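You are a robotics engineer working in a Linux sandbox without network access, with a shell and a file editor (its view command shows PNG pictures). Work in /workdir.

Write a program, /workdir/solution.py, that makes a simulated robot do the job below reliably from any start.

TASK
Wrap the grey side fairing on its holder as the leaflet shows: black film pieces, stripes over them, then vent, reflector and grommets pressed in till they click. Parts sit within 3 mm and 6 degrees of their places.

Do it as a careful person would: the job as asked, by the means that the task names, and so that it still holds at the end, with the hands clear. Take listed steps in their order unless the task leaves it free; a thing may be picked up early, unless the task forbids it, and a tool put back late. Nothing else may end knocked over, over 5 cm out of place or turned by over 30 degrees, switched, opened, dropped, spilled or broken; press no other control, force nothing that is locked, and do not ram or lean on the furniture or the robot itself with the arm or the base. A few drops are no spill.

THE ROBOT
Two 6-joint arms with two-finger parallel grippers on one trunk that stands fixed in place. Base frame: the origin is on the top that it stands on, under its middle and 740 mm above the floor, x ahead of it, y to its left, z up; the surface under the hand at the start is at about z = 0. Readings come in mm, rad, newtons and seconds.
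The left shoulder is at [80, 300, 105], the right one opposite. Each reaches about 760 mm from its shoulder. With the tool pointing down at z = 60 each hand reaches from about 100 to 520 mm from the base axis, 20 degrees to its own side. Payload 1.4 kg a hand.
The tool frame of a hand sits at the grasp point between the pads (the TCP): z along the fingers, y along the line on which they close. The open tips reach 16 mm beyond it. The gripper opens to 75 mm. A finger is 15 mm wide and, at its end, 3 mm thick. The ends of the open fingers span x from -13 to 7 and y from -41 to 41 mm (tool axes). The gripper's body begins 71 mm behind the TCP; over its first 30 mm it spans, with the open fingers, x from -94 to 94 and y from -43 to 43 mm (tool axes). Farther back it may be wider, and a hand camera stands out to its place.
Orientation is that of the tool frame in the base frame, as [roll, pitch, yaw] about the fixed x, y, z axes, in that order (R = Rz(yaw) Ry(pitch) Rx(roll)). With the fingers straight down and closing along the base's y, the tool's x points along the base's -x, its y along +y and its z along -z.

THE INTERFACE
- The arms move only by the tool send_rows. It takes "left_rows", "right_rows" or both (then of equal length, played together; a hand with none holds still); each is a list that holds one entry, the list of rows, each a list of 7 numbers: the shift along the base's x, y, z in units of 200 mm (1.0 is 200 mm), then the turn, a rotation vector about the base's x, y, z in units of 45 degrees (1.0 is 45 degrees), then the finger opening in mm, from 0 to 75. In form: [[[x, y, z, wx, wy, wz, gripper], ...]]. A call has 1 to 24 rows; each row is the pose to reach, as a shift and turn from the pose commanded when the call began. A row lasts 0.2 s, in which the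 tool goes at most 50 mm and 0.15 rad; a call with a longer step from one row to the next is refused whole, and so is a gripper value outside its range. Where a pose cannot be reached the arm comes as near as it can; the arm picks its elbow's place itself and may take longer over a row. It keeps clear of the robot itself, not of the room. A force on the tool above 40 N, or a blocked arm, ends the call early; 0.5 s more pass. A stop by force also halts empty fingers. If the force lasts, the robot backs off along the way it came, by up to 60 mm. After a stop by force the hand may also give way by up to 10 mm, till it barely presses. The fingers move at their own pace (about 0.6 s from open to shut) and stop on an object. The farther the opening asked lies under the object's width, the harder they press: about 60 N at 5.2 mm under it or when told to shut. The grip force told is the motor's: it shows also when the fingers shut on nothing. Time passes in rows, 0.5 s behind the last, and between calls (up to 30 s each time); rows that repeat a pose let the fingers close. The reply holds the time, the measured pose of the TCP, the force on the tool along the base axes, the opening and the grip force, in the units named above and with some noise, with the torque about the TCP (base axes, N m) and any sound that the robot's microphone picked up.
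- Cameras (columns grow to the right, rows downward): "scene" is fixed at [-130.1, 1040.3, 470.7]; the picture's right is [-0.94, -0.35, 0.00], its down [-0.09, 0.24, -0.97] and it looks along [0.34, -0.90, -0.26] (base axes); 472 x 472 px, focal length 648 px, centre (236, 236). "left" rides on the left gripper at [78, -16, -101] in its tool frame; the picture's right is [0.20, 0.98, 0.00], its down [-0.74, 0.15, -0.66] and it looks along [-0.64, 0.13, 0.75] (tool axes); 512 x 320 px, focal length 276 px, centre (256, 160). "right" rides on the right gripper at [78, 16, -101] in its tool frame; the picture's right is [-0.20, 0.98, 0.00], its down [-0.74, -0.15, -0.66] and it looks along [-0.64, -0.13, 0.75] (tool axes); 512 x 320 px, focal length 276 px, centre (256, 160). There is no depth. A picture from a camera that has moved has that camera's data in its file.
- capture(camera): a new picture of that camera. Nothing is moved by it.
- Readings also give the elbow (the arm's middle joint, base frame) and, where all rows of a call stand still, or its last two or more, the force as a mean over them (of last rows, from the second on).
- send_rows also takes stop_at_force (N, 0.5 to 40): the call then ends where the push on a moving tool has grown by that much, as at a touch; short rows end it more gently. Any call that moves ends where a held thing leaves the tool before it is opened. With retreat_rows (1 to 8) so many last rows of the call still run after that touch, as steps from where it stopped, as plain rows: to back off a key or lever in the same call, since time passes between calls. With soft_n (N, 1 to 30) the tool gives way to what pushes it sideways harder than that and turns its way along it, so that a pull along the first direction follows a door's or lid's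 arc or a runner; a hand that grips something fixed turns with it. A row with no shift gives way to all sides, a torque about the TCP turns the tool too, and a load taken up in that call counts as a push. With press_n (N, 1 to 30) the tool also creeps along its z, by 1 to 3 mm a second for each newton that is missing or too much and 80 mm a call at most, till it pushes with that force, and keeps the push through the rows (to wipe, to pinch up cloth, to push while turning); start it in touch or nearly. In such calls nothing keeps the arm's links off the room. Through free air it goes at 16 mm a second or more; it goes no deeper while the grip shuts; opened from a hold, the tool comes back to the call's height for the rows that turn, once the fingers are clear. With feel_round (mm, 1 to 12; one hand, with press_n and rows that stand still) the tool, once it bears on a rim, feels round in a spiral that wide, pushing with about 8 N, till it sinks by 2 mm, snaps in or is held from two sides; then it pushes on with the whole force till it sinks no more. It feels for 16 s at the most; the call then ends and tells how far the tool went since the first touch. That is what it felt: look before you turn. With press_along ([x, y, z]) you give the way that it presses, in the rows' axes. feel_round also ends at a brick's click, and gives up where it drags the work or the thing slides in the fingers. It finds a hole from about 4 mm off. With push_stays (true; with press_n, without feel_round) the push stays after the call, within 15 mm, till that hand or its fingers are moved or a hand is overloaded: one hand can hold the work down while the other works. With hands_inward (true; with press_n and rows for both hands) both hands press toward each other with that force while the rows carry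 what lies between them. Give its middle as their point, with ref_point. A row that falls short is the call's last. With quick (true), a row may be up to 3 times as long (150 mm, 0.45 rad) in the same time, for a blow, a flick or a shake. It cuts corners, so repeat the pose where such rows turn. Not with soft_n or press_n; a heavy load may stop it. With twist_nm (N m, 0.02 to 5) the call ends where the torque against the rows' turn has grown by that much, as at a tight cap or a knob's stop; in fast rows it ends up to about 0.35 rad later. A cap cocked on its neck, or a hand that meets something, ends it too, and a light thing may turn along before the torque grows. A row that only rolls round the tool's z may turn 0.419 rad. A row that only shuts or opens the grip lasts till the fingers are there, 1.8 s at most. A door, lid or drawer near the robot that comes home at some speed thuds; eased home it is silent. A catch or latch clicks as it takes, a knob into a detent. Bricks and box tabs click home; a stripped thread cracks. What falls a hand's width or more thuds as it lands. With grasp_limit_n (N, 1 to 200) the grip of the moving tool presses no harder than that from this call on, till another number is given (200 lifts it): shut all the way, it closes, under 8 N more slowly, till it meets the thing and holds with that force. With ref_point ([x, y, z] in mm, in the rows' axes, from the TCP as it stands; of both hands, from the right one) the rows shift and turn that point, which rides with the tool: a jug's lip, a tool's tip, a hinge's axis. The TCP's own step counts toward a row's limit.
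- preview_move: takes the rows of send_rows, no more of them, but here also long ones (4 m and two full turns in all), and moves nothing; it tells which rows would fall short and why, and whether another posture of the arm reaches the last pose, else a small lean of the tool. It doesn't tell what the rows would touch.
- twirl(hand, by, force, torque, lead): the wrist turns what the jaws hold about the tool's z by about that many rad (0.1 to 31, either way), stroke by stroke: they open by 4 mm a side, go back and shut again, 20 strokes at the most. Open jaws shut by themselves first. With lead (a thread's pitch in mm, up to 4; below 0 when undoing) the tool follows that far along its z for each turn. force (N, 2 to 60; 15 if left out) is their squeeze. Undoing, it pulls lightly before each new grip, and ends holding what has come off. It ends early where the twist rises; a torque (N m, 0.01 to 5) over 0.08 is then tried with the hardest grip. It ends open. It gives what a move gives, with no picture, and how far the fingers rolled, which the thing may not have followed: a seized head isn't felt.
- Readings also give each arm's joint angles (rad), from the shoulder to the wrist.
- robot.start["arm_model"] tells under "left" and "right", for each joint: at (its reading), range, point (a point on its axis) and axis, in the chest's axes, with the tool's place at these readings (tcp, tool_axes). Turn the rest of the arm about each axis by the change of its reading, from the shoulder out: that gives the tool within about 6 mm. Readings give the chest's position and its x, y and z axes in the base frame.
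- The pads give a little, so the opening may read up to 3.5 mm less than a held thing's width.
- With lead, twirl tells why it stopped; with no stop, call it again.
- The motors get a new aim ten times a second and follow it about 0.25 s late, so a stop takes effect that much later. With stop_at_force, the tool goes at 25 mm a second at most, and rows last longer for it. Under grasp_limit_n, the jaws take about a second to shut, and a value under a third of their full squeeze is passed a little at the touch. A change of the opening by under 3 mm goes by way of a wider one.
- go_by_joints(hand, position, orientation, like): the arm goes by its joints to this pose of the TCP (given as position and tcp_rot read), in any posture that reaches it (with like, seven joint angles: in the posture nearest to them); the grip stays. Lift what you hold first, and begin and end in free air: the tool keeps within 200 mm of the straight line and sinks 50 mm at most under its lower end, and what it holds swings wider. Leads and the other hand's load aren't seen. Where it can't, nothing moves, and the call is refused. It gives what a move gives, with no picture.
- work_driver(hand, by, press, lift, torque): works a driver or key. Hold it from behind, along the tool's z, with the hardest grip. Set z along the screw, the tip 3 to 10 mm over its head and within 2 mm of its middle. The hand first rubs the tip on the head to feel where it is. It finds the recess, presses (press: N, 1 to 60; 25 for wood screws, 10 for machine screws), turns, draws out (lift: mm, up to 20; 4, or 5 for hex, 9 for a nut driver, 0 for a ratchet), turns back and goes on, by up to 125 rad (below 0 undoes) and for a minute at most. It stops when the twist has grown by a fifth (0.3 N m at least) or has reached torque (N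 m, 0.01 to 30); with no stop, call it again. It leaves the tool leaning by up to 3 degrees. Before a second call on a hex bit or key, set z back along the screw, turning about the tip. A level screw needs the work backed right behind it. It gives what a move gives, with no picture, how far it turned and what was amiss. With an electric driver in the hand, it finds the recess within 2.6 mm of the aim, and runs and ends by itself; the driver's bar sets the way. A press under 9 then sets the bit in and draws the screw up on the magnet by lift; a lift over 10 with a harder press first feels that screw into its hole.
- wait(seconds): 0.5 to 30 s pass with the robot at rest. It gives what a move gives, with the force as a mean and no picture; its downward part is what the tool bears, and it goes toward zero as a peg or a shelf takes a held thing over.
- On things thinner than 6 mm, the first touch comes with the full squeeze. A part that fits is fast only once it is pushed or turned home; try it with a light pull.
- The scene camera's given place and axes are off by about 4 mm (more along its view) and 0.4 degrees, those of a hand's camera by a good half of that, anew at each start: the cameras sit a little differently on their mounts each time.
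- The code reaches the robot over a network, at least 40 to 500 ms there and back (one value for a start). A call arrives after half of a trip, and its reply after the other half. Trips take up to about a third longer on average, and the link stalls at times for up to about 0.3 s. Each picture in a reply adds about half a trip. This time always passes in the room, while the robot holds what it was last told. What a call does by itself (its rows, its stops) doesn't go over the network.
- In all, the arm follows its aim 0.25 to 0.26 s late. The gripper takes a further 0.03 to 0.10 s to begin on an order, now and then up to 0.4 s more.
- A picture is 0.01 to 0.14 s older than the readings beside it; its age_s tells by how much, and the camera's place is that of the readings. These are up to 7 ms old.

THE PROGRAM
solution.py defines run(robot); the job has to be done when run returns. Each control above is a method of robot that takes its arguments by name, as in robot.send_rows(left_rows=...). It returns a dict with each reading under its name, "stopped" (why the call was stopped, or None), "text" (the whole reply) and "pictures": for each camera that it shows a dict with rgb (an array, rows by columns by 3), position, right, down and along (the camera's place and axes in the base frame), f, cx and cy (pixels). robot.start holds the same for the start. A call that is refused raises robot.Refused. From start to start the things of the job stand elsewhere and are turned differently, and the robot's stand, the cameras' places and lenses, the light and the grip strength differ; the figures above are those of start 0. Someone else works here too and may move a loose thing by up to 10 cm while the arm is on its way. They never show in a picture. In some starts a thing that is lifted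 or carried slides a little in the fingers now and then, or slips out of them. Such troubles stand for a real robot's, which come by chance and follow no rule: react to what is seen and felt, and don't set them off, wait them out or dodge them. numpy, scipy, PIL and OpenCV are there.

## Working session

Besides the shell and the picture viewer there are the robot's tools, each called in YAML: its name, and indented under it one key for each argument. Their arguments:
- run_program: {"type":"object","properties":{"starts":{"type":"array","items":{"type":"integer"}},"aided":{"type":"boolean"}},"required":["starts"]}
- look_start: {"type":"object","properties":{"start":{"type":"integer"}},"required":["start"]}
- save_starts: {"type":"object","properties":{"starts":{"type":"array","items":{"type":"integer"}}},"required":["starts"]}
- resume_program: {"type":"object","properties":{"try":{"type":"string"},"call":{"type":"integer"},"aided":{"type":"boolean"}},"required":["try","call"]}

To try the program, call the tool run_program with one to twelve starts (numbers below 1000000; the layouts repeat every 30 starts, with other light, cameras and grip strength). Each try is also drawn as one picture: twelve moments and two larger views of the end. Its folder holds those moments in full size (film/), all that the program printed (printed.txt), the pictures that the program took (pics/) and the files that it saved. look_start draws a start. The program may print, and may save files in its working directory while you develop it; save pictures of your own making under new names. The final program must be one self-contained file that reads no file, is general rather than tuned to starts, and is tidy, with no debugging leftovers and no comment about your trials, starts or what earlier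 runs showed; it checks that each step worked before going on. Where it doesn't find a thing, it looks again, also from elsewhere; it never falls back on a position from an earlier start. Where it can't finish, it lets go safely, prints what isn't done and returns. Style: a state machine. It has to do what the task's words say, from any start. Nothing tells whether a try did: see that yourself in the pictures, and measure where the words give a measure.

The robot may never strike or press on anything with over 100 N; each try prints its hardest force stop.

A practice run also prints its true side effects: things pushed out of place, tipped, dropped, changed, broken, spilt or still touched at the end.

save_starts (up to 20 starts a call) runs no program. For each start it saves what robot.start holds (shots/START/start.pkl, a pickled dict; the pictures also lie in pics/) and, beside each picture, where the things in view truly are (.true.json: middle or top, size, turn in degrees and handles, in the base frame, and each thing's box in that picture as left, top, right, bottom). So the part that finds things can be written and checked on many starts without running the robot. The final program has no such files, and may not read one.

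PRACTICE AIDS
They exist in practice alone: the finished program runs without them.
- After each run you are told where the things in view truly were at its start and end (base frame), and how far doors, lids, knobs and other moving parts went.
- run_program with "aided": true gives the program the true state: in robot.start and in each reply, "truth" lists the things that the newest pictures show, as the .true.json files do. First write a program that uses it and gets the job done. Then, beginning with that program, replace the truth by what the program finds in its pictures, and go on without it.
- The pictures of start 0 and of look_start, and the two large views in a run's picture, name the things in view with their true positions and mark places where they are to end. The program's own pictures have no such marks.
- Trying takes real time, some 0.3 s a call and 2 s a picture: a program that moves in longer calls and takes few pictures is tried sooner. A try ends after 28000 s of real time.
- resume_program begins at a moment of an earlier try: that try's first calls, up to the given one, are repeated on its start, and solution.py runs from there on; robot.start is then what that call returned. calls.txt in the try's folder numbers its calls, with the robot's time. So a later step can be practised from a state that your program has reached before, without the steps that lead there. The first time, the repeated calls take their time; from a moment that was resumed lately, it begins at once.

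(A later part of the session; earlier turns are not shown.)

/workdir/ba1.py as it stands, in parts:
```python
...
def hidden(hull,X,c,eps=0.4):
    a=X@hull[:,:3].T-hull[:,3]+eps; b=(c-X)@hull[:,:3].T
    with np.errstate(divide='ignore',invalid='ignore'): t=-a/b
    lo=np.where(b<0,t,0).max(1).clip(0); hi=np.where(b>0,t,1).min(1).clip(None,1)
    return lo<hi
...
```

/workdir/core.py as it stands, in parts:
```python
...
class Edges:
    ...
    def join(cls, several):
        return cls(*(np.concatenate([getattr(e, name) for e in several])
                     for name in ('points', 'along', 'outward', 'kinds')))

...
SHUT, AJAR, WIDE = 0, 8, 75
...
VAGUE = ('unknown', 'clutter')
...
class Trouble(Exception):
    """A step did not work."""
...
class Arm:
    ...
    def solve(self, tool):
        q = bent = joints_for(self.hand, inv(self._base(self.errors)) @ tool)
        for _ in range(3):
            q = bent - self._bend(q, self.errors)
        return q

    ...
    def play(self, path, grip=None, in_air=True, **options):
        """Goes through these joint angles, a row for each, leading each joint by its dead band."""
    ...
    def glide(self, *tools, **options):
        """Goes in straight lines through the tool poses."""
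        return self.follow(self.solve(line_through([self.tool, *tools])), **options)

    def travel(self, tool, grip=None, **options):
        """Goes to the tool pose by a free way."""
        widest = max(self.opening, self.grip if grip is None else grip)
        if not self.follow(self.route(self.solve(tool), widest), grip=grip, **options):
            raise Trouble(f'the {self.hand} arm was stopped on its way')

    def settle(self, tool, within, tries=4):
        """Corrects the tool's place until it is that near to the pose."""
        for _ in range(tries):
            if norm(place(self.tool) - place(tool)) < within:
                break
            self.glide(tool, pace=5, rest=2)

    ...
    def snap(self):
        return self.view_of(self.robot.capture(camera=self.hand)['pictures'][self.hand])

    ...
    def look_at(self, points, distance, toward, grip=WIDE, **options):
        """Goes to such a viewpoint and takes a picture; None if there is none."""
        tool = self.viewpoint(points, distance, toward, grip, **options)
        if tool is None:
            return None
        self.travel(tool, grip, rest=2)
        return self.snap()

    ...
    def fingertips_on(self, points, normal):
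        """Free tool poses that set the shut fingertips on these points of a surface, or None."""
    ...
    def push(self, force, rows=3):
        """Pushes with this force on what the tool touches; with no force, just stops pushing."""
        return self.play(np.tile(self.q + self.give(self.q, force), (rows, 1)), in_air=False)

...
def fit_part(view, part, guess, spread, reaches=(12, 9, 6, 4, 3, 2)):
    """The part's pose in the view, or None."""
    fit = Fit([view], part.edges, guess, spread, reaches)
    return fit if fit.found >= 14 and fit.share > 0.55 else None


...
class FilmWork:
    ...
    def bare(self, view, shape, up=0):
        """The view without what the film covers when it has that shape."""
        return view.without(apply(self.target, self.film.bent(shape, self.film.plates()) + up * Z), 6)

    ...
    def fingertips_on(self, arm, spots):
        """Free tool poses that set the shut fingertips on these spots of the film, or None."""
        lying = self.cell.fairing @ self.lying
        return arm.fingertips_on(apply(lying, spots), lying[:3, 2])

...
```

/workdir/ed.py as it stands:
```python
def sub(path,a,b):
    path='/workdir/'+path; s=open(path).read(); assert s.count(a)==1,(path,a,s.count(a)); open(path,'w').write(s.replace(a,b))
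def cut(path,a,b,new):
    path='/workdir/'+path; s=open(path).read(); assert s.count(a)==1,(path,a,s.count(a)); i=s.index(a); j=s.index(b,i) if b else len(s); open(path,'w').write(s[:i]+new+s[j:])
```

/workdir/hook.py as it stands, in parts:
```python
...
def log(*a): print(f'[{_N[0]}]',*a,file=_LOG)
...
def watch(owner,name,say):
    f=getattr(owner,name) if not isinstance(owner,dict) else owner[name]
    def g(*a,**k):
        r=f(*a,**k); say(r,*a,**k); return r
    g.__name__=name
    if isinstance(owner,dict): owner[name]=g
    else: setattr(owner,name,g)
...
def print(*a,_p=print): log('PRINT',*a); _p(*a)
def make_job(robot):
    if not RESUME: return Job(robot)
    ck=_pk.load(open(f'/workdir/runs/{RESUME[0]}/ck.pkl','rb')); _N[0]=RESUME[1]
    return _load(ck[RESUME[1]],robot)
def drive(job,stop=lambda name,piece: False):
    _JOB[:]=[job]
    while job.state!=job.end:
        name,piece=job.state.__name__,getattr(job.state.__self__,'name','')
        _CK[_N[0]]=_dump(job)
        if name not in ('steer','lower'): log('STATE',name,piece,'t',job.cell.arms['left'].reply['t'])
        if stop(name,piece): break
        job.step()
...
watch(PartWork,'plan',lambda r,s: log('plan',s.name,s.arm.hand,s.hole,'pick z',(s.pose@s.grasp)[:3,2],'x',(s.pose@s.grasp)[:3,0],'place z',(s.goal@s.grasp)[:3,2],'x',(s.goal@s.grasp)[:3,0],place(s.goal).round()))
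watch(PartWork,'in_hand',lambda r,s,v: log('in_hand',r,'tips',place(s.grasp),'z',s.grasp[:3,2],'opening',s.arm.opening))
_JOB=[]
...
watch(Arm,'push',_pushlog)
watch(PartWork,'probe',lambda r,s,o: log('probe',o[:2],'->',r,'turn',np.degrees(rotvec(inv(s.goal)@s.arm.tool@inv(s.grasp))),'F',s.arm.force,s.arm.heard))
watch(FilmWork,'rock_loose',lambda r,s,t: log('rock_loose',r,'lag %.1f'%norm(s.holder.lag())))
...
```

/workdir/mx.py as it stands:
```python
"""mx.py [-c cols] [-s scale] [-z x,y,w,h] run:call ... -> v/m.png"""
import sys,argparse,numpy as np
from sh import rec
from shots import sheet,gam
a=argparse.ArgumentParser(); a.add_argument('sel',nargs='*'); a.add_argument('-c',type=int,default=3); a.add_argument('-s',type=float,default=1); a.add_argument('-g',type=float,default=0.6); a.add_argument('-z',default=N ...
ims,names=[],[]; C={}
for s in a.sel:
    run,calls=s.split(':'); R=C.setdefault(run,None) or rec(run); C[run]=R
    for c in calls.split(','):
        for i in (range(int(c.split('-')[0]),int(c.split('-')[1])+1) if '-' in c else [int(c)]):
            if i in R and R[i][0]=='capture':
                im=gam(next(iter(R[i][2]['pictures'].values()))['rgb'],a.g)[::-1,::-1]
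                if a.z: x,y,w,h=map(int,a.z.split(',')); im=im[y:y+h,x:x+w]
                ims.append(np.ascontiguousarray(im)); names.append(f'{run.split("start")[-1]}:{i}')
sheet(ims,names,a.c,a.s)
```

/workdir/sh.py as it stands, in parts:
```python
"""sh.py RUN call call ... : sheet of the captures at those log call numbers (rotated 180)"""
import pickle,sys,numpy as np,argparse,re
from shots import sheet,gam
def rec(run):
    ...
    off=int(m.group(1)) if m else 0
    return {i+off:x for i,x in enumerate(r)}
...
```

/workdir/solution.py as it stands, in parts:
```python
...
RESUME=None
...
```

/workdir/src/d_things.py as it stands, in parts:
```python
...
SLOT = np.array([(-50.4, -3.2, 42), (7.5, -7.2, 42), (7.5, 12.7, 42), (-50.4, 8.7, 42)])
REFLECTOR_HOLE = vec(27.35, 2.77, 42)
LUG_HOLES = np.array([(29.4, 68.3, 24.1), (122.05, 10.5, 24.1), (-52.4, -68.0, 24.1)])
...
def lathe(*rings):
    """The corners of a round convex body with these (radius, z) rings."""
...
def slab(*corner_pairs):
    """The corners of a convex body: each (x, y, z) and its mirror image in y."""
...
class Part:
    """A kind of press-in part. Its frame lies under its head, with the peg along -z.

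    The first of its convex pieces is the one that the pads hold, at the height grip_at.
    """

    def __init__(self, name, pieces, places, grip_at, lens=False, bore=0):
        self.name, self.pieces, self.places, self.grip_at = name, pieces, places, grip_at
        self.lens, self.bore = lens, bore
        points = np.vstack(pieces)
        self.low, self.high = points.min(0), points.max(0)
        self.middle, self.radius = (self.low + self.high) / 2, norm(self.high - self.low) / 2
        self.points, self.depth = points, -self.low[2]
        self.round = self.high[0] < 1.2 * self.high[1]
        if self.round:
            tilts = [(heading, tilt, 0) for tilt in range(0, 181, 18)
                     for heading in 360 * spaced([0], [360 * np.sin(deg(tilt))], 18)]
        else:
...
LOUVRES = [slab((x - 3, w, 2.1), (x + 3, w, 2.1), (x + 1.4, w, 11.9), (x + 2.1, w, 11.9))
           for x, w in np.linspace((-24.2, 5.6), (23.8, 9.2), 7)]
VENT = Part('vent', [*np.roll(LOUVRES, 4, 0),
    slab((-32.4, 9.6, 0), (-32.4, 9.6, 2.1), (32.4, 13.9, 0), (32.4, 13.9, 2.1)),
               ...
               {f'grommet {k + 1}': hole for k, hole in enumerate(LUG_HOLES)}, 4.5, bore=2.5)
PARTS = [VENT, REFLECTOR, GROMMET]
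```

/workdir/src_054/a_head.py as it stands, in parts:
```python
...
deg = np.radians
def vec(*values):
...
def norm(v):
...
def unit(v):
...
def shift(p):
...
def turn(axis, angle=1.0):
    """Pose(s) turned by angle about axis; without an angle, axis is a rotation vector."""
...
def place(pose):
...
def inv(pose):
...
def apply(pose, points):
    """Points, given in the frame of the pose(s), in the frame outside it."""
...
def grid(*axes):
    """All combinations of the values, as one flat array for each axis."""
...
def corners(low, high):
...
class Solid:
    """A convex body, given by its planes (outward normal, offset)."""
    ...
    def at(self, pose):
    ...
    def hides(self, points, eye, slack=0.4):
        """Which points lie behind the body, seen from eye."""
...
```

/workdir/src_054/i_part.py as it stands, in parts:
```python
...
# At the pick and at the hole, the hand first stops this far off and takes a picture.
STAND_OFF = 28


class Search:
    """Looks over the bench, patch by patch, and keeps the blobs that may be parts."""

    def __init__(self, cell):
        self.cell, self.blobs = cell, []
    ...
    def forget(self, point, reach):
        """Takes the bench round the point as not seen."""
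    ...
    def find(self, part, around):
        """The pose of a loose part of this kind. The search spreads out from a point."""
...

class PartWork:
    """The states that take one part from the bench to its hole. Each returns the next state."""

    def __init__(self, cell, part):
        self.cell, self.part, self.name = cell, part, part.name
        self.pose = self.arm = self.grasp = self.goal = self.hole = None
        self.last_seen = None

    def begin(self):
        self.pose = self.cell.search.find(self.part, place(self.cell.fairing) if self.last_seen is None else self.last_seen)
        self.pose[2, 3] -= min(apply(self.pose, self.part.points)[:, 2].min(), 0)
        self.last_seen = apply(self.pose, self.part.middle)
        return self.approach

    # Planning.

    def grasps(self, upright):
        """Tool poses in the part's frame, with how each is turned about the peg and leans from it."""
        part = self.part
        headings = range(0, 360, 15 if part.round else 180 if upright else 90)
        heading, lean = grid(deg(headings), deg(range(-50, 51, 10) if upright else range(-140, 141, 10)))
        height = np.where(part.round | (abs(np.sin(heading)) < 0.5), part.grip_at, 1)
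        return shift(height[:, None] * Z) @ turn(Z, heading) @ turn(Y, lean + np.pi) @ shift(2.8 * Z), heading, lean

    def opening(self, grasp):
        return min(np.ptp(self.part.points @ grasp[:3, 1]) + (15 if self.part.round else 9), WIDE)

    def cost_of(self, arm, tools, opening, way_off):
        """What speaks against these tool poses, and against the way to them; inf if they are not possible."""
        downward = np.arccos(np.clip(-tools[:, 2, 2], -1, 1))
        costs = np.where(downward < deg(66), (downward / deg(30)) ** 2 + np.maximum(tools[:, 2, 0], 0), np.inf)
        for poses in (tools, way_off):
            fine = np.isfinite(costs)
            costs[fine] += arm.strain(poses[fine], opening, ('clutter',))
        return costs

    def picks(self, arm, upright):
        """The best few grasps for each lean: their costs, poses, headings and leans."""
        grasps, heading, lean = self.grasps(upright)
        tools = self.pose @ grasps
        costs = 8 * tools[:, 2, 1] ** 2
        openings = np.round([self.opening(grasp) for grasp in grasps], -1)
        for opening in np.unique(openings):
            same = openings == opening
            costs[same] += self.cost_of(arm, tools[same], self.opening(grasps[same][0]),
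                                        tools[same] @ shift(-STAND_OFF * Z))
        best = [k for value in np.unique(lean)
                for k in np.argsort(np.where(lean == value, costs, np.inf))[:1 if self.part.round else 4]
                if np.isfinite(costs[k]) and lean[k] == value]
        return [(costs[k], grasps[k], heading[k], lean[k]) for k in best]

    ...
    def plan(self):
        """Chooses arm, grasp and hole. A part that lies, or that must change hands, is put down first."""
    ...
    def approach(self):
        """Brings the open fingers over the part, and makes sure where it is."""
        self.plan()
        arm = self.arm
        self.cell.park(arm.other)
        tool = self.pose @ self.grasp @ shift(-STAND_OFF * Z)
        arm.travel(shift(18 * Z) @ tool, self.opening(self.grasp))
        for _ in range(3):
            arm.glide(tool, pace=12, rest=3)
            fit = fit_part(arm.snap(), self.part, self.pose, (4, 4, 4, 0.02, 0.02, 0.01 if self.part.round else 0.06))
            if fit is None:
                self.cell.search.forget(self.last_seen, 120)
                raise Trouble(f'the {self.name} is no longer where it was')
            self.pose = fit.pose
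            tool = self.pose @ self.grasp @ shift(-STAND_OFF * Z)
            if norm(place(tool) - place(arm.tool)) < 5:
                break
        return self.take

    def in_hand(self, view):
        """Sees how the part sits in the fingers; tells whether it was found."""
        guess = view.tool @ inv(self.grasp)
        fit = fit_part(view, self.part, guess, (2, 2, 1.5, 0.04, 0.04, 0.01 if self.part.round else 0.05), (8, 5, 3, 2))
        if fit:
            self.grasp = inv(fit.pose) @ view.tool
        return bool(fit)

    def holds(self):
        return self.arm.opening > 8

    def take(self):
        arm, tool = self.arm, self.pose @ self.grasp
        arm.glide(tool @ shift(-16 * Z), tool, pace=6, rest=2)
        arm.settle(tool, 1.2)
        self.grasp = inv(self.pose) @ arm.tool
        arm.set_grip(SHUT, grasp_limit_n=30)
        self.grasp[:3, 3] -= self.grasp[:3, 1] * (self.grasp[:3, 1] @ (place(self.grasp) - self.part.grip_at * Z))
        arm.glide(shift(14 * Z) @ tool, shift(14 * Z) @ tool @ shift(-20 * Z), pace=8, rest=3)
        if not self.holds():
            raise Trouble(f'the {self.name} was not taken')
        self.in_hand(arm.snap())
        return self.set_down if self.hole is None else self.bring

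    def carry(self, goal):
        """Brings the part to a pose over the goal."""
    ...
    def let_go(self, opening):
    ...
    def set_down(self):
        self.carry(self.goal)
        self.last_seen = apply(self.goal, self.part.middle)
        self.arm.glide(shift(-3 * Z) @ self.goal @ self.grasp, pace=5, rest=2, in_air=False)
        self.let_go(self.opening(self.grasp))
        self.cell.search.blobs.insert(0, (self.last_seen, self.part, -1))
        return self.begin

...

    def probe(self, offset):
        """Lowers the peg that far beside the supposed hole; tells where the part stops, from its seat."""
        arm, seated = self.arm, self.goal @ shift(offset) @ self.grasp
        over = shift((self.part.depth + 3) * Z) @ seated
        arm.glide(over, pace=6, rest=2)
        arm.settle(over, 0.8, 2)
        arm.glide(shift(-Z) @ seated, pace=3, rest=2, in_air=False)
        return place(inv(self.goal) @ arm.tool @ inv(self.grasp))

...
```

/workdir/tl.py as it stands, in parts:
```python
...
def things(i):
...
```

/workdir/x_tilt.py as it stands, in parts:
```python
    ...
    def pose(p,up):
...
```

View /workdir/v/m.png

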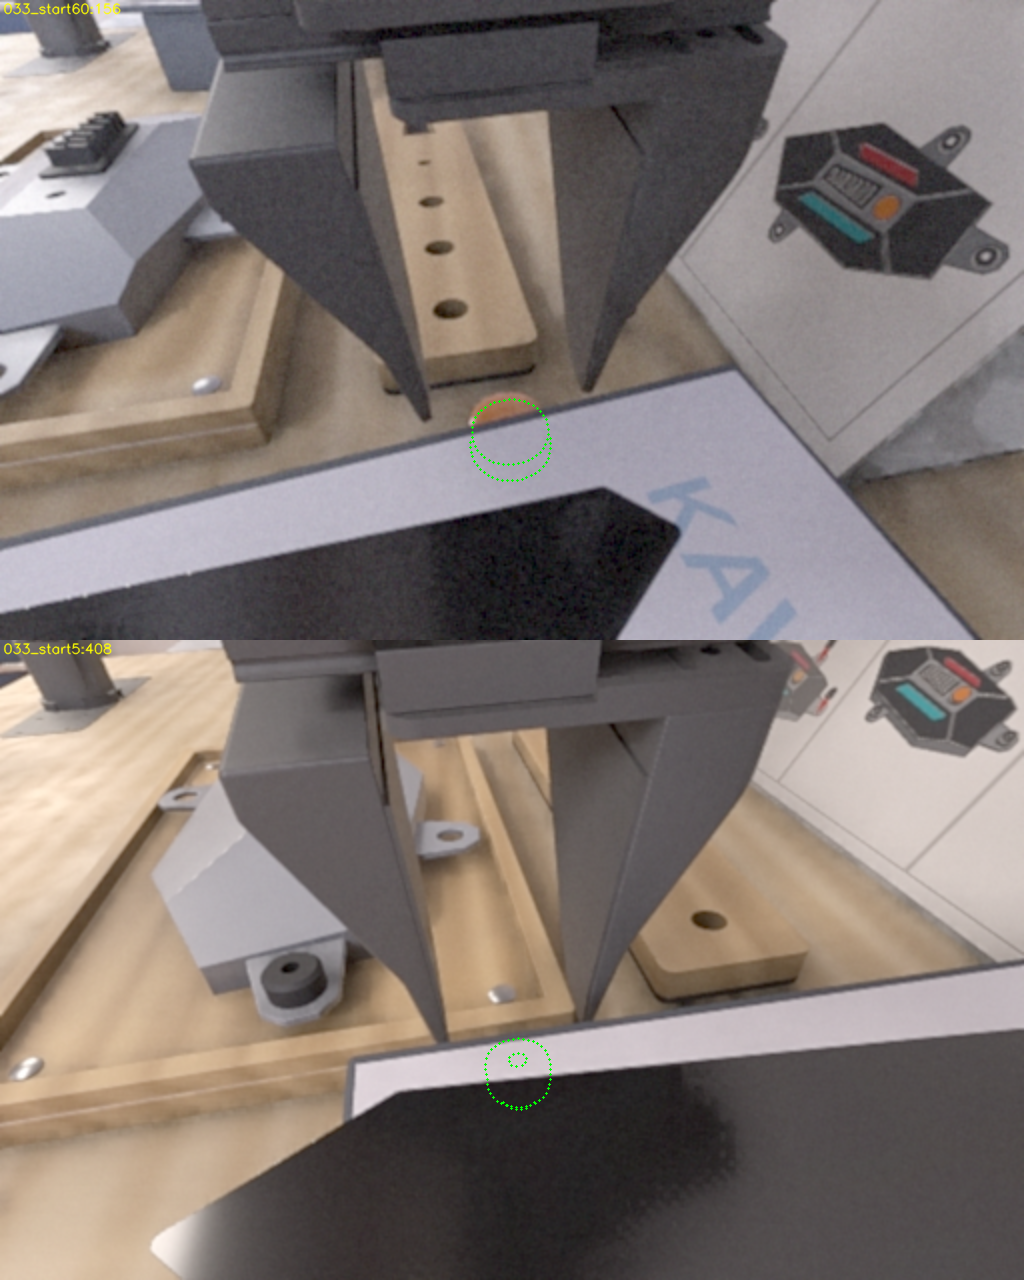

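```bash
cd /workdir && cat scene.py t_plan.py t_why.py; cat src/b_arm.py | sed -n 40,94p
```

```text
"""a Cell with the true poses of a layout, for planning tests"""
from core import *
import pickle, tl
np.set_printoptions(precision=2,suppress=True,linewidth=200)
FIX={7:(318,-241),13:(318,9),17:(318,9),26:(318,9)}
RB={8:(451,-378,-96),21:(454,-399,-87),23:(459,-430,-90)}
class R:
    def __init__(s,i): s.start=pickle.load(open(f'/workdir/shots/{i}/start.pkl','rb'))
def cell(i,cls=Cell):
    c=cls(R(i)); T=tl.things(i); f=[t for t in T if 'grey side' in t['name']]
    if f: F=shift([*f[0]['centre'][:2],0])
    else:
        for n,off in (('slotted rack',(67,-524)),('fittings board',(157,11)),('side fairing leaflet',(351,11))):
            g=[t for t in T if t['name']==n]
            if g: F=shift([*(vec(*g[0]['centre'][:2])-off),0]); break
    if i in FIX: F=shift([*FIX[i],0])
    c.calibration.fairing=F@turn(Z,deg(-90)); c.bench.set_fairing(c.fairing); del c.bench.solids['unknown']
    for t in T:
        if t['name']=='liner block':
            h='left' if t['centre'][1]>F[1,3] else 'right'; c.blocks[h]=shift([*t['centre'][:2],0])@turn(Z,deg(t['yaw']+90)); c.bench.set_block(h,c.blocks[h])
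    if i in RB: c.set_block('right',shift([*RB[i][:2],0])@turn(Z,deg(RB[i][2]+90)))
    c.things=T
    return c

def why(a,q,opening):
    c,r=a.balls(q[None],opening); d={n:(s.distance(c[0])-r) for n,s in a.bench.solids.items()}; n=min(d,key=lambda n:d[n].min())
    return f'q {np.degrees(q).round()} jroom {joint_room(q):.2f} room {a.room(q[None],opening,alone=True)[0]:.1f} {n} {d[n].min():.1f} ball {d[n].argmin()}/{len(r)}'
from scene import *
import sys,time
for i in map(int,sys.argv[1:] or range(30)):
    c=cell(i); out=[]
    for f in FILMS:
        if f.hand not in c.blocks: out.append('?'); continue
        w=FilmWork(c,f)
        try: w.plan()
        except Trouble: out.append('FAIL'); continue
        s="%+d p%d/%d/%d s%d"%(w.side,*np.degrees(w.pitches[[0,6,7]]).round(),round(np.degrees(w.skew)))+('r' if w.rolls.any() else '')
        h=w.holder; h.q=h.solve(w.over_facet(-1)); h.opening=h.grip=0; w.shape=w.expected(-1)
        aways=w.drawn_back(w.over_facet(-1),w.pitches[LYING]); away=aways[h.strain(aways,AJAR).argmin()]
        h.claim=[h.solve(away)]
        t=w.pin_poses()
        s+=(' NOPIN' if t is None else ' %dl%.0f'%(len(t),np.degrees(np.arccos(min(1,-t[0][:3,2]@w.target[:3,2])))))
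        h.claim=[]
        out.append(s)
    print(i,'|'.join(out),flush=True)
from scene import *
import collections
def terms(a,q,opening):
    c,r=a.balls(q,opening); d={n:(s.distance(c)-r).min(-1) for n,s in a.bench.solids.items() if n!='clutter'}
    ce,ra=a.balls(q,opening,gripper_bulk); hand=ce[:,WRIST_BALL:],ra[WRIST_BALL:]
    d['own']=np.minimum(gap(*hand,ce[:,:3],ra[:3]),gap(*hand,shoulder(a.hand)-np.outer((25,60),Z),vec(69,69))); d['joint']=100*(joint_room(q)-0.02); return d
def whyp(i,part,pose,up):
    c=cell(i); w=PartWork(c,part); w.pose=pose; g,h,l=w.grasps(up)
    for a in c.arms.values():
        T=pose@g; D=[terms(a,a.solve(T@shift(-k*Z)),w.opening(g[0])) for k in (0,28)]; d={n:np.minimum(D[0][n],D[1][n]) for n in D[0]}; m=np.min(list(d.values()),0)
        for k in np.argsort(-m)[:2]: print(i,a.hand,'z',T[k,:3,2],'x',T[k,:3,0],{n:round(v[k]) for n,v in d.items() if v[k]<5})
if __name__=='__main__':
    U=lambda p,part,yaw=0,tilt=0: shift(p)@turn(Z,deg(yaw))@turn(X,deg(tilt))@shift(-part.middle)
    whyp(8,GROMMET,U((556,-523,9),GROMMET),True); whyp(23,GROMMET,U((429,-563,9),GROMMET),True)
    print([(t['name'],t['centre'],t['yaw'],t['size']) for i in (13,23,26) for t in cell(i).things if 'vent' in t['name'] or 'leaf' in t['name'] or 'rack' in t['name']])
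    t=[t for t in cell(13).things if 'vent' in t['name']][0]; whyp(13,VENT,U(t['centre'],VENT,t['yaw']),True)
    from pv import load
    for i,part,key in ((2,GROMMET,(300,-295,9)),(24,REFLECTOR,(438,-51,9)),(1,GROMMET,(237,-228,13)),(16,GROMMET,(252,-364,10))):
        V,F,B=load(i); vs=[v for v in V if v.tag!='search' and v.tag[1]==key]; off=place(F)-place(cell(i).fairing); pose=shift(-off)@recognise(vs,part,vec(*key)+off); print('axis',pose[:3,2],apply(pose,part.middle))
        pose=shift(vec(*key)-apply(pose,part.middle))@pose; whyp(i,part,pose,False)
    m = turn(Z, -swing) @ tool
    pitch = (np.arctan2(m[..., 0, 2], m[..., 2, 2]) + 1) % (2 * np.pi) - 1
    out = norm(wrist[..., :2]) - LINKS[0, 0] - LINKS[3, 2] * np.sin(pitch)
    up = wrist[..., 2] - LINKS[3, 2] * np.cos(pitch)
    upper, fore = norm(LINKS[1:3])
    bend = np.arccos(np.clip((out ** 2 + up ** 2 - upper ** 2 - fore ** 2) / (2 * upper * fore), -1, 1))
    lift = np.arctan2(out, up) - np.arctan2(fore * np.sin(bend), upper + fore * np.cos(bend))
    elbow = bend - np.arctan2(LINKS[2, 0], LINKS[2, 2])
    return np.stack([swing, lift, elbow, pitch - lift - elbow, np.arcsin(np.clip(-m[..., 1, 2], -1, 1)),
                     np.arctan2(m[..., 1, 0], m[..., 1, 1])], -1)


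def joint_room(q):
    return np.minimum(q - JOINT_LOW, JOINT_HIGH - q).min(-1)


def gravity_torques(hand, q):
    poses = link_poses(hand, q)
    torques = np.zeros(q.shape)
    for link, mass, centre in LINK_MASSES:
        centre = apply(poses[link], vec(*centre))
        for joint in range(1, link + 1):
            moment = np.cross(centre - place(poses[joint]), -9.81e-3 * mass * Z)
            torques[..., joint] += (moment * (poses[joint][..., :3, :3] @ JOINT_AXES[joint])).sum(-1)
    return torques


def finger_pieces(opening):
    """Convex pieces (their corners, tool frame) of both fingers, from the tips back."""
    pieces = []
    for sign in (1, -1):
        rings = [[(x, sign * (opening / 2 + y), z) for x in (x0, x1) for y in (y0, y1)]
                 for z, x0, x1, y0, y1 in FINGER]
        pieces += [np.array(a + b) for a, b in zip(rings, rings[1:])]
    return pieces


def gripper_balls(hand, opening):
    """Balls (x, y, z, radius; tool frame) on the gripper, with more room the farther from the tips."""
    balls = []
    for z in (0, -4, -9, -16, -25, -36, -48, -60, -68, -80):
        x0, x1, y0, y1 = (np.interp(-z, -FINGER[:, 0], column) for column in FINGER.T[1:])
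        for x in np.linspace(x0, x1, 2 + int((x1 - x0) / 24)):
            balls += [(x, sign * (opening / 2 + y), z, -0.07 * z) for sign in (1, -1) for y in (y0, y1)]
    balls += [(x, y, -92, 16) for x in (-86, -57, -29, 0) for y in (-36, 0, 36)]
    side = SIDE[hand]
    return np.array(balls + [(81, -16 * side, -122, 24), (45, -12 * side, -126, 14), (10, -6 * side, -128, 14)])


def gripper_bulk(hand, opening):
    """Coarser balls on the gripper, as wide as the robot's guard against meeting itself takes it."""
    return np.array([(-48, 0, -72, 73), (81, -17 * SIDE[hand], -126, 34), (35, -10 * SIDE[hand], -126, 16)]
                    + [(x, sign * opening / 2, z, r) for x, z, r in ((0, -6, 5), (-8, -22, 15)) for sign in (1, -1)])
```

```bash
cd /workdir && for f in runs/03[23]_*/log.txt; do awk '/STATE take/{p=$4} /in_hand/{if(p!=""){print p, $0; p=""}}' $f; done | sort | cut -c1-120; python3 mx.py -c 3 -s 2 -z 156,130,200,160 033_start0:68,70 033_start5:66-72 033_start60:66-72 033_start67:66-72
```

```text
grommet [130] in_hand True tips [-1.51 -0.04  2.61] z [ 0.02  0.   -1.  ] opening 17.8
grommet [139] in_hand True tips [ 2.58 -0.41  5.92] z [ 0.2  -0.01 -0.98] opening 17.0
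grommet [146] in_hand True tips [-0.43 -1.49  2.6 ] z [-0.   -0.03 -1.  ] opening 17.1
grommet [172] in_hand True tips [-1.89  0.96  1.17] z [-0.02  0.02 -1.  ] opening 17.4
grommet [260] in_hand True tips [-2.39 -0.08  1.5 ] z [ 0.01  0.   -1.  ] opening 18.0
grommet [312] in_hand True tips [ 0.35 -0.29  3.2 ] z [ 0.05  0.17 -0.98] opening 17.4
grommet [331] in_hand True tips [ 1.81 -0.13  1.08] z [ 0.19 -0.   -0.98] opening 17.9
grommet [344] in_hand True tips [ 0.83 -0.19  2.54] z [ 0.14 -0.09 -0.99] opening 16.9
grommet [372] in_hand True tips [ 0.33 -1.8   0.2 ] z [-0.01  0.01 -1.  ] opening 16.9
grommet [423] in_hand True tips [-0.52 -0.47  7.31] z [-0.02  0.03 -1.  ] opening 18.3
reflector [104] in_hand True tips [-0.51 -0.35  1.29] z [-0.02 -0.03 -1.  ] opening 22.6
reflector [105] in_hand True tips [-0.43 -1.56  1.23] z [ 0.05  0.17 -0.98] opening 22.8
reflector [115] in_hand True tips [-0.54  0.65  1.8 ] z [ 0.02 -0.01 -1.  ] opening 22.8
reflector [164] in_hand True tips [-0.59 -0.38  0.15] z [-0.   -0.01 -1.  ] opening 22.8
reflector [179] in_hand True tips [-0.94 -2.46  0.14] z [-0.02 -0.03 -1.  ] opening 22.8
reflector [183] in_hand True tips [ 0.71 -1.08  0.84] z [-0.1   0.07 -0.99] opening 22.8
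reflector [224] in_hand True tips [-0.68  0.13  1.55] z [ 0.13  0.01 -0.99] opening 22.6
vent [66] in_hand True tips [-1.04  1.2   4.29] z [-0.19 -0.08 -0.98] opening 22.9
vent [66] in_hand True tips [0.67 0.76 3.79] z [-0.18 -0.   -0.98] opening 15.4
vent [68] in_hand True tips [-0.93  1.07  3.72] z [-0.18 -0.08 -0.98] opening 22.8
vent [72] in_hand True tips [-0.22 -0.06  3.37] z [-0.01  0.02 -1.  ] opening 22.3
vent [72] in_hand True tips [3.64 0.14 2.23] z [ 0.38  0.01 -0.93] opening 22.5
vent [75] in_hand True tips [ 3.04 -0.34  4.02] z [ 0.36  0.01 -0.93] opening 22.5
vent [88] in_hand True tips [-1.94  0.01  2.97] z [-0.19  0.01 -0.98] opening 22.2
```

View /workdir/v/m.png

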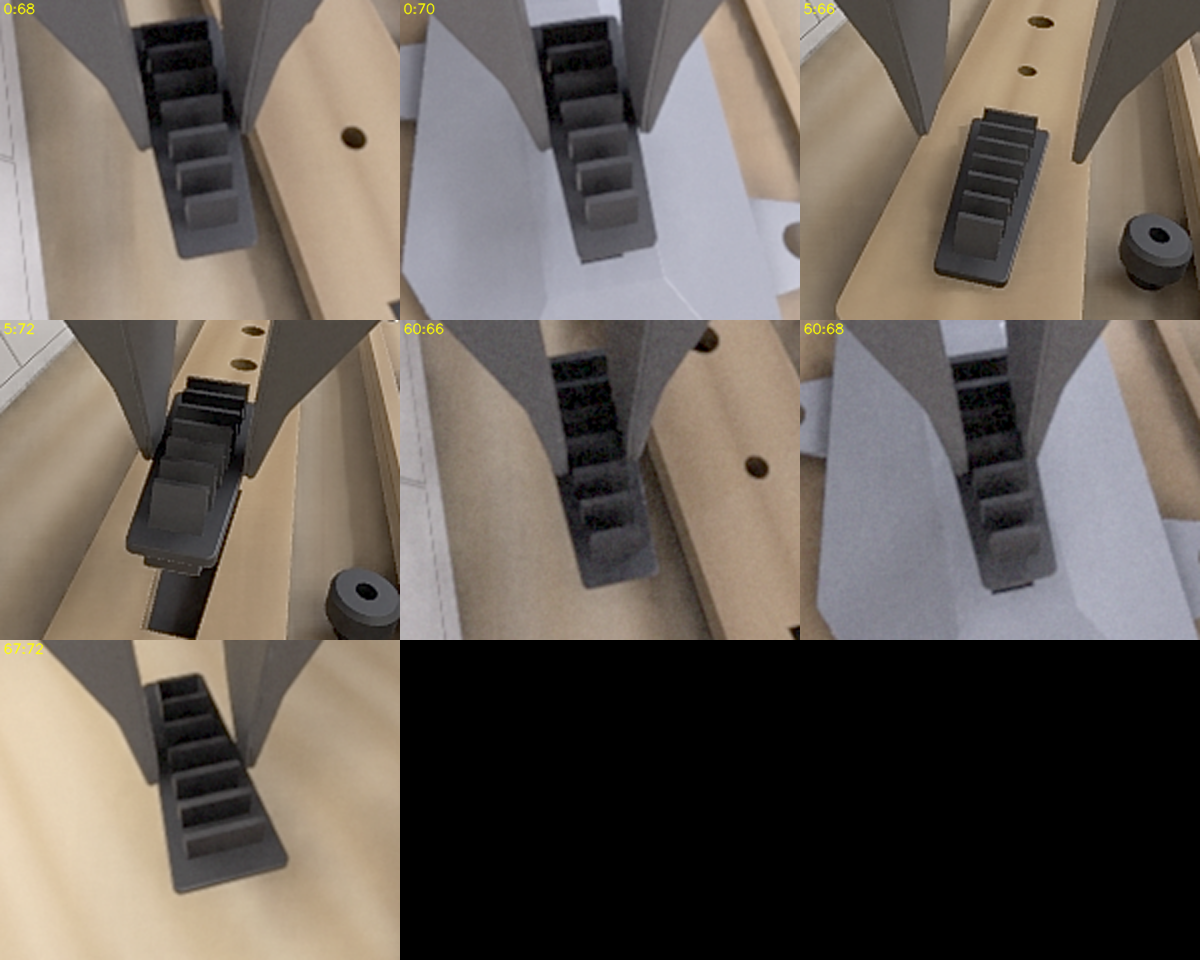

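```bash
cd /workdir && for r in 033_start0 033_start5 033_start60 033_start67; do grep -A1 "STATE check vent" runs/$r/log.txt | head -1; done; python3 mx.py -c 2 -s 2 -z 106,110,300,200 033_start0:159,249 033_start5:150-153 033_start67:209-212
```

```text
[157] STATE check vent t 241.3
[150] STATE check vent t 245.4
[133] STATE check vent t 200.5
[209] STATE check vent t 319.5
```

View /workdir/v/m.png

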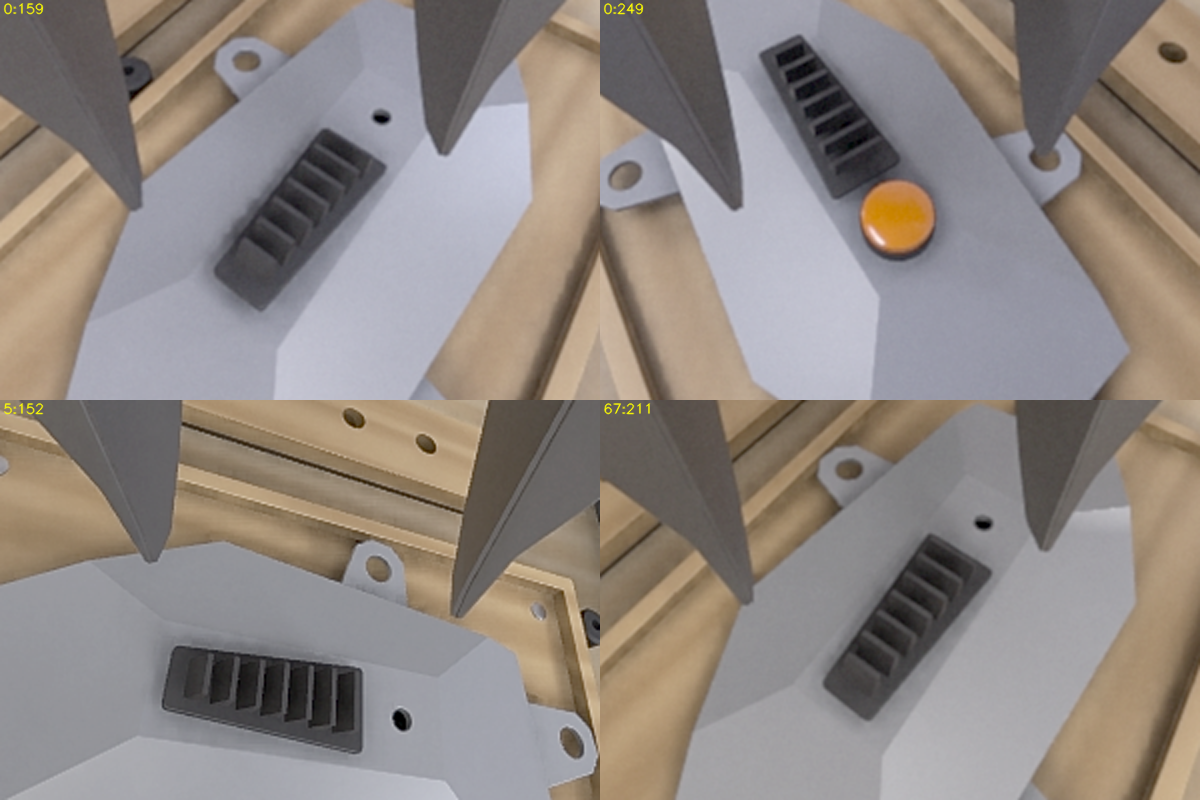

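```bash
cd /workdir && cp -r src src_058 && python3 - <<'E'
from ed import *
p='src/i_part.py'
cut(p,'class PartWork:','    # Planning.','''class PartWork:
    """The states that take one part from the bench to its hole. Each returns the next state."""

    def __init__(self, cell, part):
        self.cell, self.part, self.name = cell, part, part.name
        self.pose = self.arm = self.grasp = self.goal = self.hole = self.last_seen = None

    def recovery(self, state):
        """The state to go on with after trouble in that state."""
        if self.holds():
            return self.set_down if self.hole is None else self.bring
        return self.take_out if state in (self.press, self.check) else self.look_again

    def give_up(self, state):
        """Puts a part that is held back where it was taken."""
        if self.holds():
            self.goal = self.pose
            self.set_down()

    def begin(self):
        around = place(self.cell.fairing) if self.last_seen is None else self.last_seen
        self.pose = self.cell.search.find(self.part, around)
        self.pose[2, 3] -= min(apply(self.pose, self.part.points)[:, 2].min(), 0)
        self.last_seen = apply(self.pose, self.part.middle)
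        return self.approach

    def look_again(self):
        if self.last_seen is not None:
            self.cell.search.forget(self.last_seen, 130)
        return self.begin

    def take_out(self):
        """A part that has not clicked is taken again where it stands."""
        self.pose = self.goal @ shift(2 * Z)
        return self.approach

''')
sub(p,'''        costs = 8 * tools[:, 2, 1] ** 2
''','''        costs = 8 * tools[:, 2, 1] ** 2 + 5 * self.hidden(arm, tools)
''')
sub(p,'''    def picks(self, arm, upright):''','''    def hidden(self, arm, tools):
        """How much of the part the camera cannot see as the hand stands off from these tool poses."""
        points = apply(self.pose, corners(self.part.low * (1, 1, 0), self.part.high))
        eyes = place(tools @ shift(-STAND_OFF * Z) @ arm.mount)
        return self.cell.bench.hides(points, eyes[..., None, :], VAGUE + ('bench', 'board', 'holder')).mean(-1)

    def picks(self, arm, upright):''')
cut(p,'        for _ in range(3):\n            arm.glide(tool, pace=12','            self.pose = fit.pose','''        for _ in range(3):
            arm.glide(tool, pace=12, rest=3)
            if self.hidden(arm, self.pose @ self.grasp) > 0.3:
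                break
            fit = fit_part(arm.snap(), self.part, self.pose, (4, 4, 4, 0.02, 0.02, 0.01 if self.part.round else 0.06))
            if fit is None:
                raise Trouble(f'the {self.name} is no longer where it was')
''')
cut(p,'    def in_hand(self, view):','    def take(self):','''    def in_hand(self, view):
        """Sees how the part sits in the fingers."""
        guess = view.tool @ inv(self.grasp)
        fit = fit_part(view, self.part, guess, (2, 2, 1.5, 0.04, 0.04, 0.01 if self.part.round else 0.05), (8, 5, 3, 2))
        if fit:
            self.grasp = inv(fit.pose) @ view.tool

    def holds(self):
        return self.arm is not None and self.arm.grip == SHUT and self.arm.opening > 8

''')
sub(p,'''        self.in_hand(arm.snap())
        return self.set_down if''','''        return self.set_down if''')
sub(p,'''        self.carry(self.goal)
        self.last_seen = apply(self.goal, self.part.middle)
''','''        self.carry(self.goal)
        self.in_hand(self.arm.snap())
        self.last_seen = apply(self.goal, self.part.middle)
''')
s=open(p).read(); s=s[:s.index('    def probe(self, offset):')]+'''    def probe(self, offset, height):
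        """Lowers the peg from that height, that far beside the supposed hole; tells where it stops, from its seat."""
        arm = self.arm
        rising = shift((height - self.stop()[2]) * Z) @ arm.tool
        heights = np.r_[height, height, np.arange(height, -1, -3), -1]
        twists = np.r_[0 * heights, 0 if self.part.round else WIGGLE, 0]
        poses = self.goal @ shift(offset + np.r_[heights, -np.ones(len(twists) - len(heights))][:, None] * Z)
        arm.play(arm.solve(np.array([rising, rising, *(poses @ turn(Z, twists) @ self.grasp)])), in_air=False)
        return self.stop()

    def stop(self):
        return place(inv(self.goal) @ self.arm.tool @ inv(self.grasp))

    def insert(self):
        """Feels for the hole with the peg, each time where it is now most likely to be."""
        arm, part = self.arm, self.part
        over = self.goal @ shift((part.depth + 4) * Z) @ self.grasp
        arm.glide(over, pace=6, rest=2)
        arm.settle(over, 1, 2)
        arm.heard = ''
        stops, wanted, drift, top = np.zeros((0, 3)), np.zeros(3), np.zeros(3), 0
        for _ in range(PROBES):
            stops = np.vstack([stops, self.probe(wanted - drift, max(top, part.depth) + 3)])
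            top = stops[:, 2].max()
            sunk = stops[:, 2] < max(top - part.sinks, 1)
            if not self.holds():
                raise Trouble(f'the {self.name} has slipped out of the fingers')
            if sunk[-1] or self.clicked():
                self.goal = self.goal @ shift(stops[-1] * (1, 1, 0))
                self.let_go(self.opening(self.grasp) - 6)
                return self.check if self.clicked() else self.press
            drift += 0.4 * (stops[-1] - wanted) * (1, 1, 0)
            near = np.exp(-0.5 * norm(OFFSETS[:, None] - stops * (1, 1, 0)) ** 2)
            likely = np.where(sunk, 0.02 + near, 1 - 0.85 * near).prod(1) / (1 + (norm(OFFSETS) / 3.5) ** 2) ** 4
            wanted = OFFSETS[likely.argmax()]
        arm.glide(over, pace=6)
        raise Trouble(f'the {self.name} does not find its hole')

    def clicked(self):
        return self.arm.heard.rfind('snap') > self.arm.heard.rfind('pop')

    def press(self):
        """Presses on the part with the shut fingertips, harder and harder, until it clicks."""
        arm, part = self.arm, self.part
        spots = part.high * Z + np.outer([0] if part.round else [0, -16, 16], X)
        tools = arm.fingertips_on(apply(self.goal, spots), Z)
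        if tools is None:
            raise Trouble(f'the {self.name} cannot be pressed')
        arm.travel(shift(22 * Z) @ tools[0], SHUT)
        for tool, most in itertools.product(tools, (1,)) if False else [(t, m) for m in (0.6, 1) for t in tools]:
            arm.glide(shift(7 * Z) @ tool, pace=6, rest=2)
            arm.settle(shift(7 * Z) @ tool, 1, 2)
            arm.glide(shift(-2 * Z) @ tool, pace=3, rest=1, in_air=False)
            for force in np.linspace(0.4, 1, 4) * most * part.bears:
                if not self.clicked():
                    arm.push(-force * Z)
            arm.push(0 * Z)
            arm.glide(shift(9 * Z) @ tool, pace=6)
            if self.clicked():
                break
        arm.glide(shift(16 * Z) @ arm.tool, pace=10)
        if not self.clicked():
            raise Trouble(f'the {self.name} does not click')
        return self.check

    def check(self):
        """Makes sure that the part which has clicked is to be seen in its seat."""
        part, cell = self.part, self.cell
        cell.bench.solids[self.hole] = Solid.box(part.low, part.high).at(self.goal)
        box = apply(self.goal, corners(part.low * (1, 1, 0), part.high))
        outward = unit((place(self.goal) - place(cell.fairing)) * (1, 1, 0))
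        view = self.arm.look_at(box[1::2] + 3 * Z, 170, 0.3 * X - 0.4 * outward - Z)
        cell.done[self.hole] = inv(cell.fairing) @ self.goal
        return None
'''
s=s.replace("for tool, most in itertools.product(tools, (1,)) if False else [(t, m) for m in (0.6, 1) for t in tools]:","for most, tool in itertools.product((0.6, 1), tools):")
s=s.replace('''STAND_OFF = 28
''','''STAND_OFF = 28
# The peg feels for its hole so many times, at these places round where it was seen.
PROBES = 45
OFFSETS = np.c_[(*grid(*[np.arange(-6, 6.1, 0.5)] * 2), np.zeros(625))]
# A part that is not round is turned to and fro as it bears on the rim.
WIGGLE = deg([1.5, 3, 0, -1.5, -3, 0])
''')
open(p,'w').write(s)
p='src/d_things.py'
sub(p,'''    The first of its convex pieces is the one that the pads hold, at the height grip_at.
    """

    def __init__(self, name, pieces, places, grip_at, lens=False, bore=0):
        self.name, self.pieces, self.places, self.grip_at = name, pieces, places, grip_at
        self.lens, self.bore = lens, bore
''','''    The pads hold it at the height grip_at. Its peg is in the hole once it has sunk by sinks. The
    fairing bears so many newtons on it without tipping.
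    """

    def __init__(self, name, pieces, places, grip_at, sinks, bears, lens=False, bore=0):
        self.name, self.pieces, self.places = name, pieces, places
        self.grip_at, self.sinks, self.bears, self.lens, self.bore = grip_at, sinks, bears, lens, bore
''')
cut(p,"VENT = Part(","PARTS = [",'''VENT = Part('vent', [*LOUVRES, slab((-32.4, 9.6, 0), (-32.4, 9.6, 2.1), (32.4, 13.9, 0), (32.4, 13.9, 2.1)),
                     slab((-28, 5.3, 0), (-28, 5.3, -7), (28, 9.3, 0), (28, 9.3, -7))],
            {'vent': SLOT.mean(0)}, grip_at=9, sinks=4.5, bears=20)
REFLECTOR = Part('reflector', [lathe((11.9, 0), (11.9, 6.3)), lathe((3, 0), (3, -9)),
                               lathe((11.1, 6.4), (11.1, 9), (9, 11))],
                 {'reflector': REFLECTOR_HOLE}, grip_at=3.8, sinks=3.5, bears=20, lens=True)
GROMMET = Part('grommet', [lathe((9.3, 0), (9.3, 8.4), (8, 9.6)), lathe((5.5, 0), (5.5, -6.2), (4.3, -7.4))],
               {f'grommet {k + 1}': hole for k, hole in enumerate(LUG_HOLES)}, grip_at=5, sinks=3.5, bears=11, bore=2.5)
''')
p='hook.py'
sub(p,"watch(PartWork,'in_hand',lambda r,s,v: log('in_hand',r,","watch(PartWork,'in_hand',lambda r,s,v: log('in_hand',")
sub(p,"watch(PartWork,'probe',lambda r,s,o: log(","watch(PartWork,'probe',lambda r,s,o,h: log(")
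E
grep -n "pieces\[0\]" src/*.py; sed -n 1,146p src/a_head.py | grep -n "def " ; cat > x_part.py <<'E'

@dev
def run(robot):
    job=make_job(robot)
    if not RESUME: job.queue[1:]=job.queue[7:]
    drive(job)
E
cat > t_pplan.py <<'E'
"""plans for all parts at their true places (upright assumed unless noted)"""
from scene import *
import sys
for i in map(int,sys.argv[1:] or range(30)):
    c=cell(i); out=[]; c.search.bare[:]=True
    for part in PARTS:
        ts=[t for t in c.things if part.name in t['name']]
        for t in ts:
            w=PartWork(c,part); w.pose=shift(t['centre'])@turn(Z,deg(t['yaw']))@shift(-part.middle)
            try: w.plan()
            except Trouble: out.append(f"{part.name[0]}FAIL{vec(*t['centre']).round()}"); continue
            out.append(part.name[0]+w.arm.hand[0]+('-RELAY' if w.hole is None else w.hole[-1])+' h%.1f'%w.hidden(w.arm,w.pose@w.grasp))
            if w.hole: c.done[w.hole]=0
    print(i,len(out),'|'.join(out),flush=True)
E
python3 build.py && python3 -c "
import tl
for i in (7,8): print([(t['name'],t['centre'],t['yaw'],t['size']) for t in tl.things(i) if any(k in t['name'] for k in ('vent','grom','refl'))])"; timeout 500 python3 t_pplan.py
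```

```text
25:def vec(*values):
29:def norm(v):
33:def unit(v):
37:def shift(p):
44:def turn(axis, angle=1.0):
52:def frame(origin, x, z):
61:def place(pose):
65:def rotvec(pose):
70:def inv(pose):
74:def apply(pose, points):
80:def nudge(step):
85:def step_of(pose):
89:def spaced(a, b, spacing, least=1):
95:def between(a, b, fractions):
102:def line_through(poses):
107:def grid(*axes):
112:def corners(low, high):
116:def sides(polygon):
123:    def __init__(self, planes):
127:    def box(cls, low, high):
130:    def at(self, pose):
134:    def distance(self, points):
137:    def hides(self, points, eye, slack=0.4):
[('black vent grille', [204.0, -28.0, 10.0], -113.0, [65.0, 28.0, 19.0]), ('orange reflector', [541.0, -348.0, 10.0], 128.0, [24.0, 24.0, 20.0]), ('rubber grommet', [324.0, -55.0, 9.0], -87.0, [19.0, 19.0, 17.0]), ('rubber grommet', [236.0, -619.0, 9.0], -32.0, [19.0, 19.0, 17.0]), ('rubber grommet', [535.0, -220.0, 9.0], 40.0, [19.0, 19.0, 17.0])]
[('black vent grille', [227.0, 146.0, 10.0], 43.0, [65.0, 28.0, 19.0]), ('orange reflector', [538.0, 67.0, 10.0], 32.0, [24.0, 24.0, 20.0]), ('rubber grommet', [263.0, -359.0, 18.0], 33.0, [19.0, 19.0, 17.0]), ('rubber grommet', [273.0, -411.0, 13.0], -47.0, [19.0, 19.0, 17.0]), ('rubber grommet', [556.0, -523.0, 9.0], 159.0, [19.0, 19.0, 17.0])]
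0 3 vrt h0.0|gr2 h0.0|gr3 h0.0
1 4 vlt h0.0|gr2 h0.0|gr3 h0.0|gr1 h0.0
2 5 vrt h0.0|rlr h0.0|gr2 h0.0|gr3 h0.0|gr1 h0.0
3 5 vlt h0.0|rlr h0.0|gl3 h0.0|gl1 h0.0|gr2 h0.0
4 4 vlt h0.0|gr2 h0.0|gr3 h0.0|gr1 h0.0
5 5 vlt h0.0|rlr h0.0|gl3 h0.0|gr2 h0.0|gr1 h0.0
6 4 vlt h0.0|rrr h0.0|gr2 h0.0|gr3 h0.0
7 5 vrt h0.0|rrr h0.0|gr2 h0.0|gr3 h0.0|gr1 h0.0
8 5 vlt h0.0|rlr h0.0|gr2 h0.0|gr3 h0.0|gFAIL[ 556. -523.    9.]
9 5 vlt h0.0|rlr h0.0|gr2 h0.0|gl3 h0.0|gr1 h0.0
10 5 vlt h0.0|rrr h0.0|gl3 h0.0|gr2 h0.0|gr1 h0.0
11 5 vlt h0.0|rlr h0.0|gr2 h0.0|gr3 h0.0|gr1 h0.0
12 5 vlt h0.0|rlr h0.0|gl3 h0.0|gl2 h0.0|gl1 h0.0
13 5 vFAIL[149. 255.  10.]|rlr h0.0|gl3 h0.0|gl1 h0.0|gr2 h0.0
14 4 rlr h0.0|gr2 h0.0|gl3 h0.0|gr1 h0.0
15 5 vlt h0.0|rrr h0.0|gr2 h0.0|gr3 h0.0|gr1 h0.0
16 5 vl-RELAY h0.0|rrr h0.0|gr2 h0.0|gr3 h0.0|gr1 h0.0
17 5 vlt h0.0|rrr h0.0|gr2 h0.0|gr3 h0.0|gl1 h0.0
18 4 vlt h0.0|rrr h0.0|gr2 h0.0|gr3 h0.0
19 4 vrt h0.0|rrr h0.0|gr2 h0.0|gl3 h0.0
20 4 vlt h0.0|gr2 h0.0|gr3 h0.0|gr1 h0.0
21 5 vlt h0.0|rrr h0.0|gr2 h0.0|gr3 h0.0|gr1 h0.0
22 5 vlt h0.0|rrr h0.0|gl3 h0.0|gr2 h0.0|gr1 h0.0
23 5 vrt h0.0|rrr h0.0|gr2 h0.0|gr3 h0.0|gFAIL[ 429. -563.    9.]
24 4 vlt h0.0|rrr h0.0|gr2 h0.0|gr3 h0.0
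25 3 vlt h0.0|gr2 h0.0|gr3 h0.0
26 5 vFAIL[427. -18.  11.]|rlr h0.0|gr2 h0.0|gr3 h0.0|gr1 h0.0
27 3 vlt h0.0|gr2 h0.0|gr3 h0.0
28 4 vlt h0.0|rlr h0.0|gr2 h0.0|gl3 h0.0
29 5 vlt h0.0|rrr h0.0|gr2 h0.0|gr3 h0.0|gr1 h0.0
```

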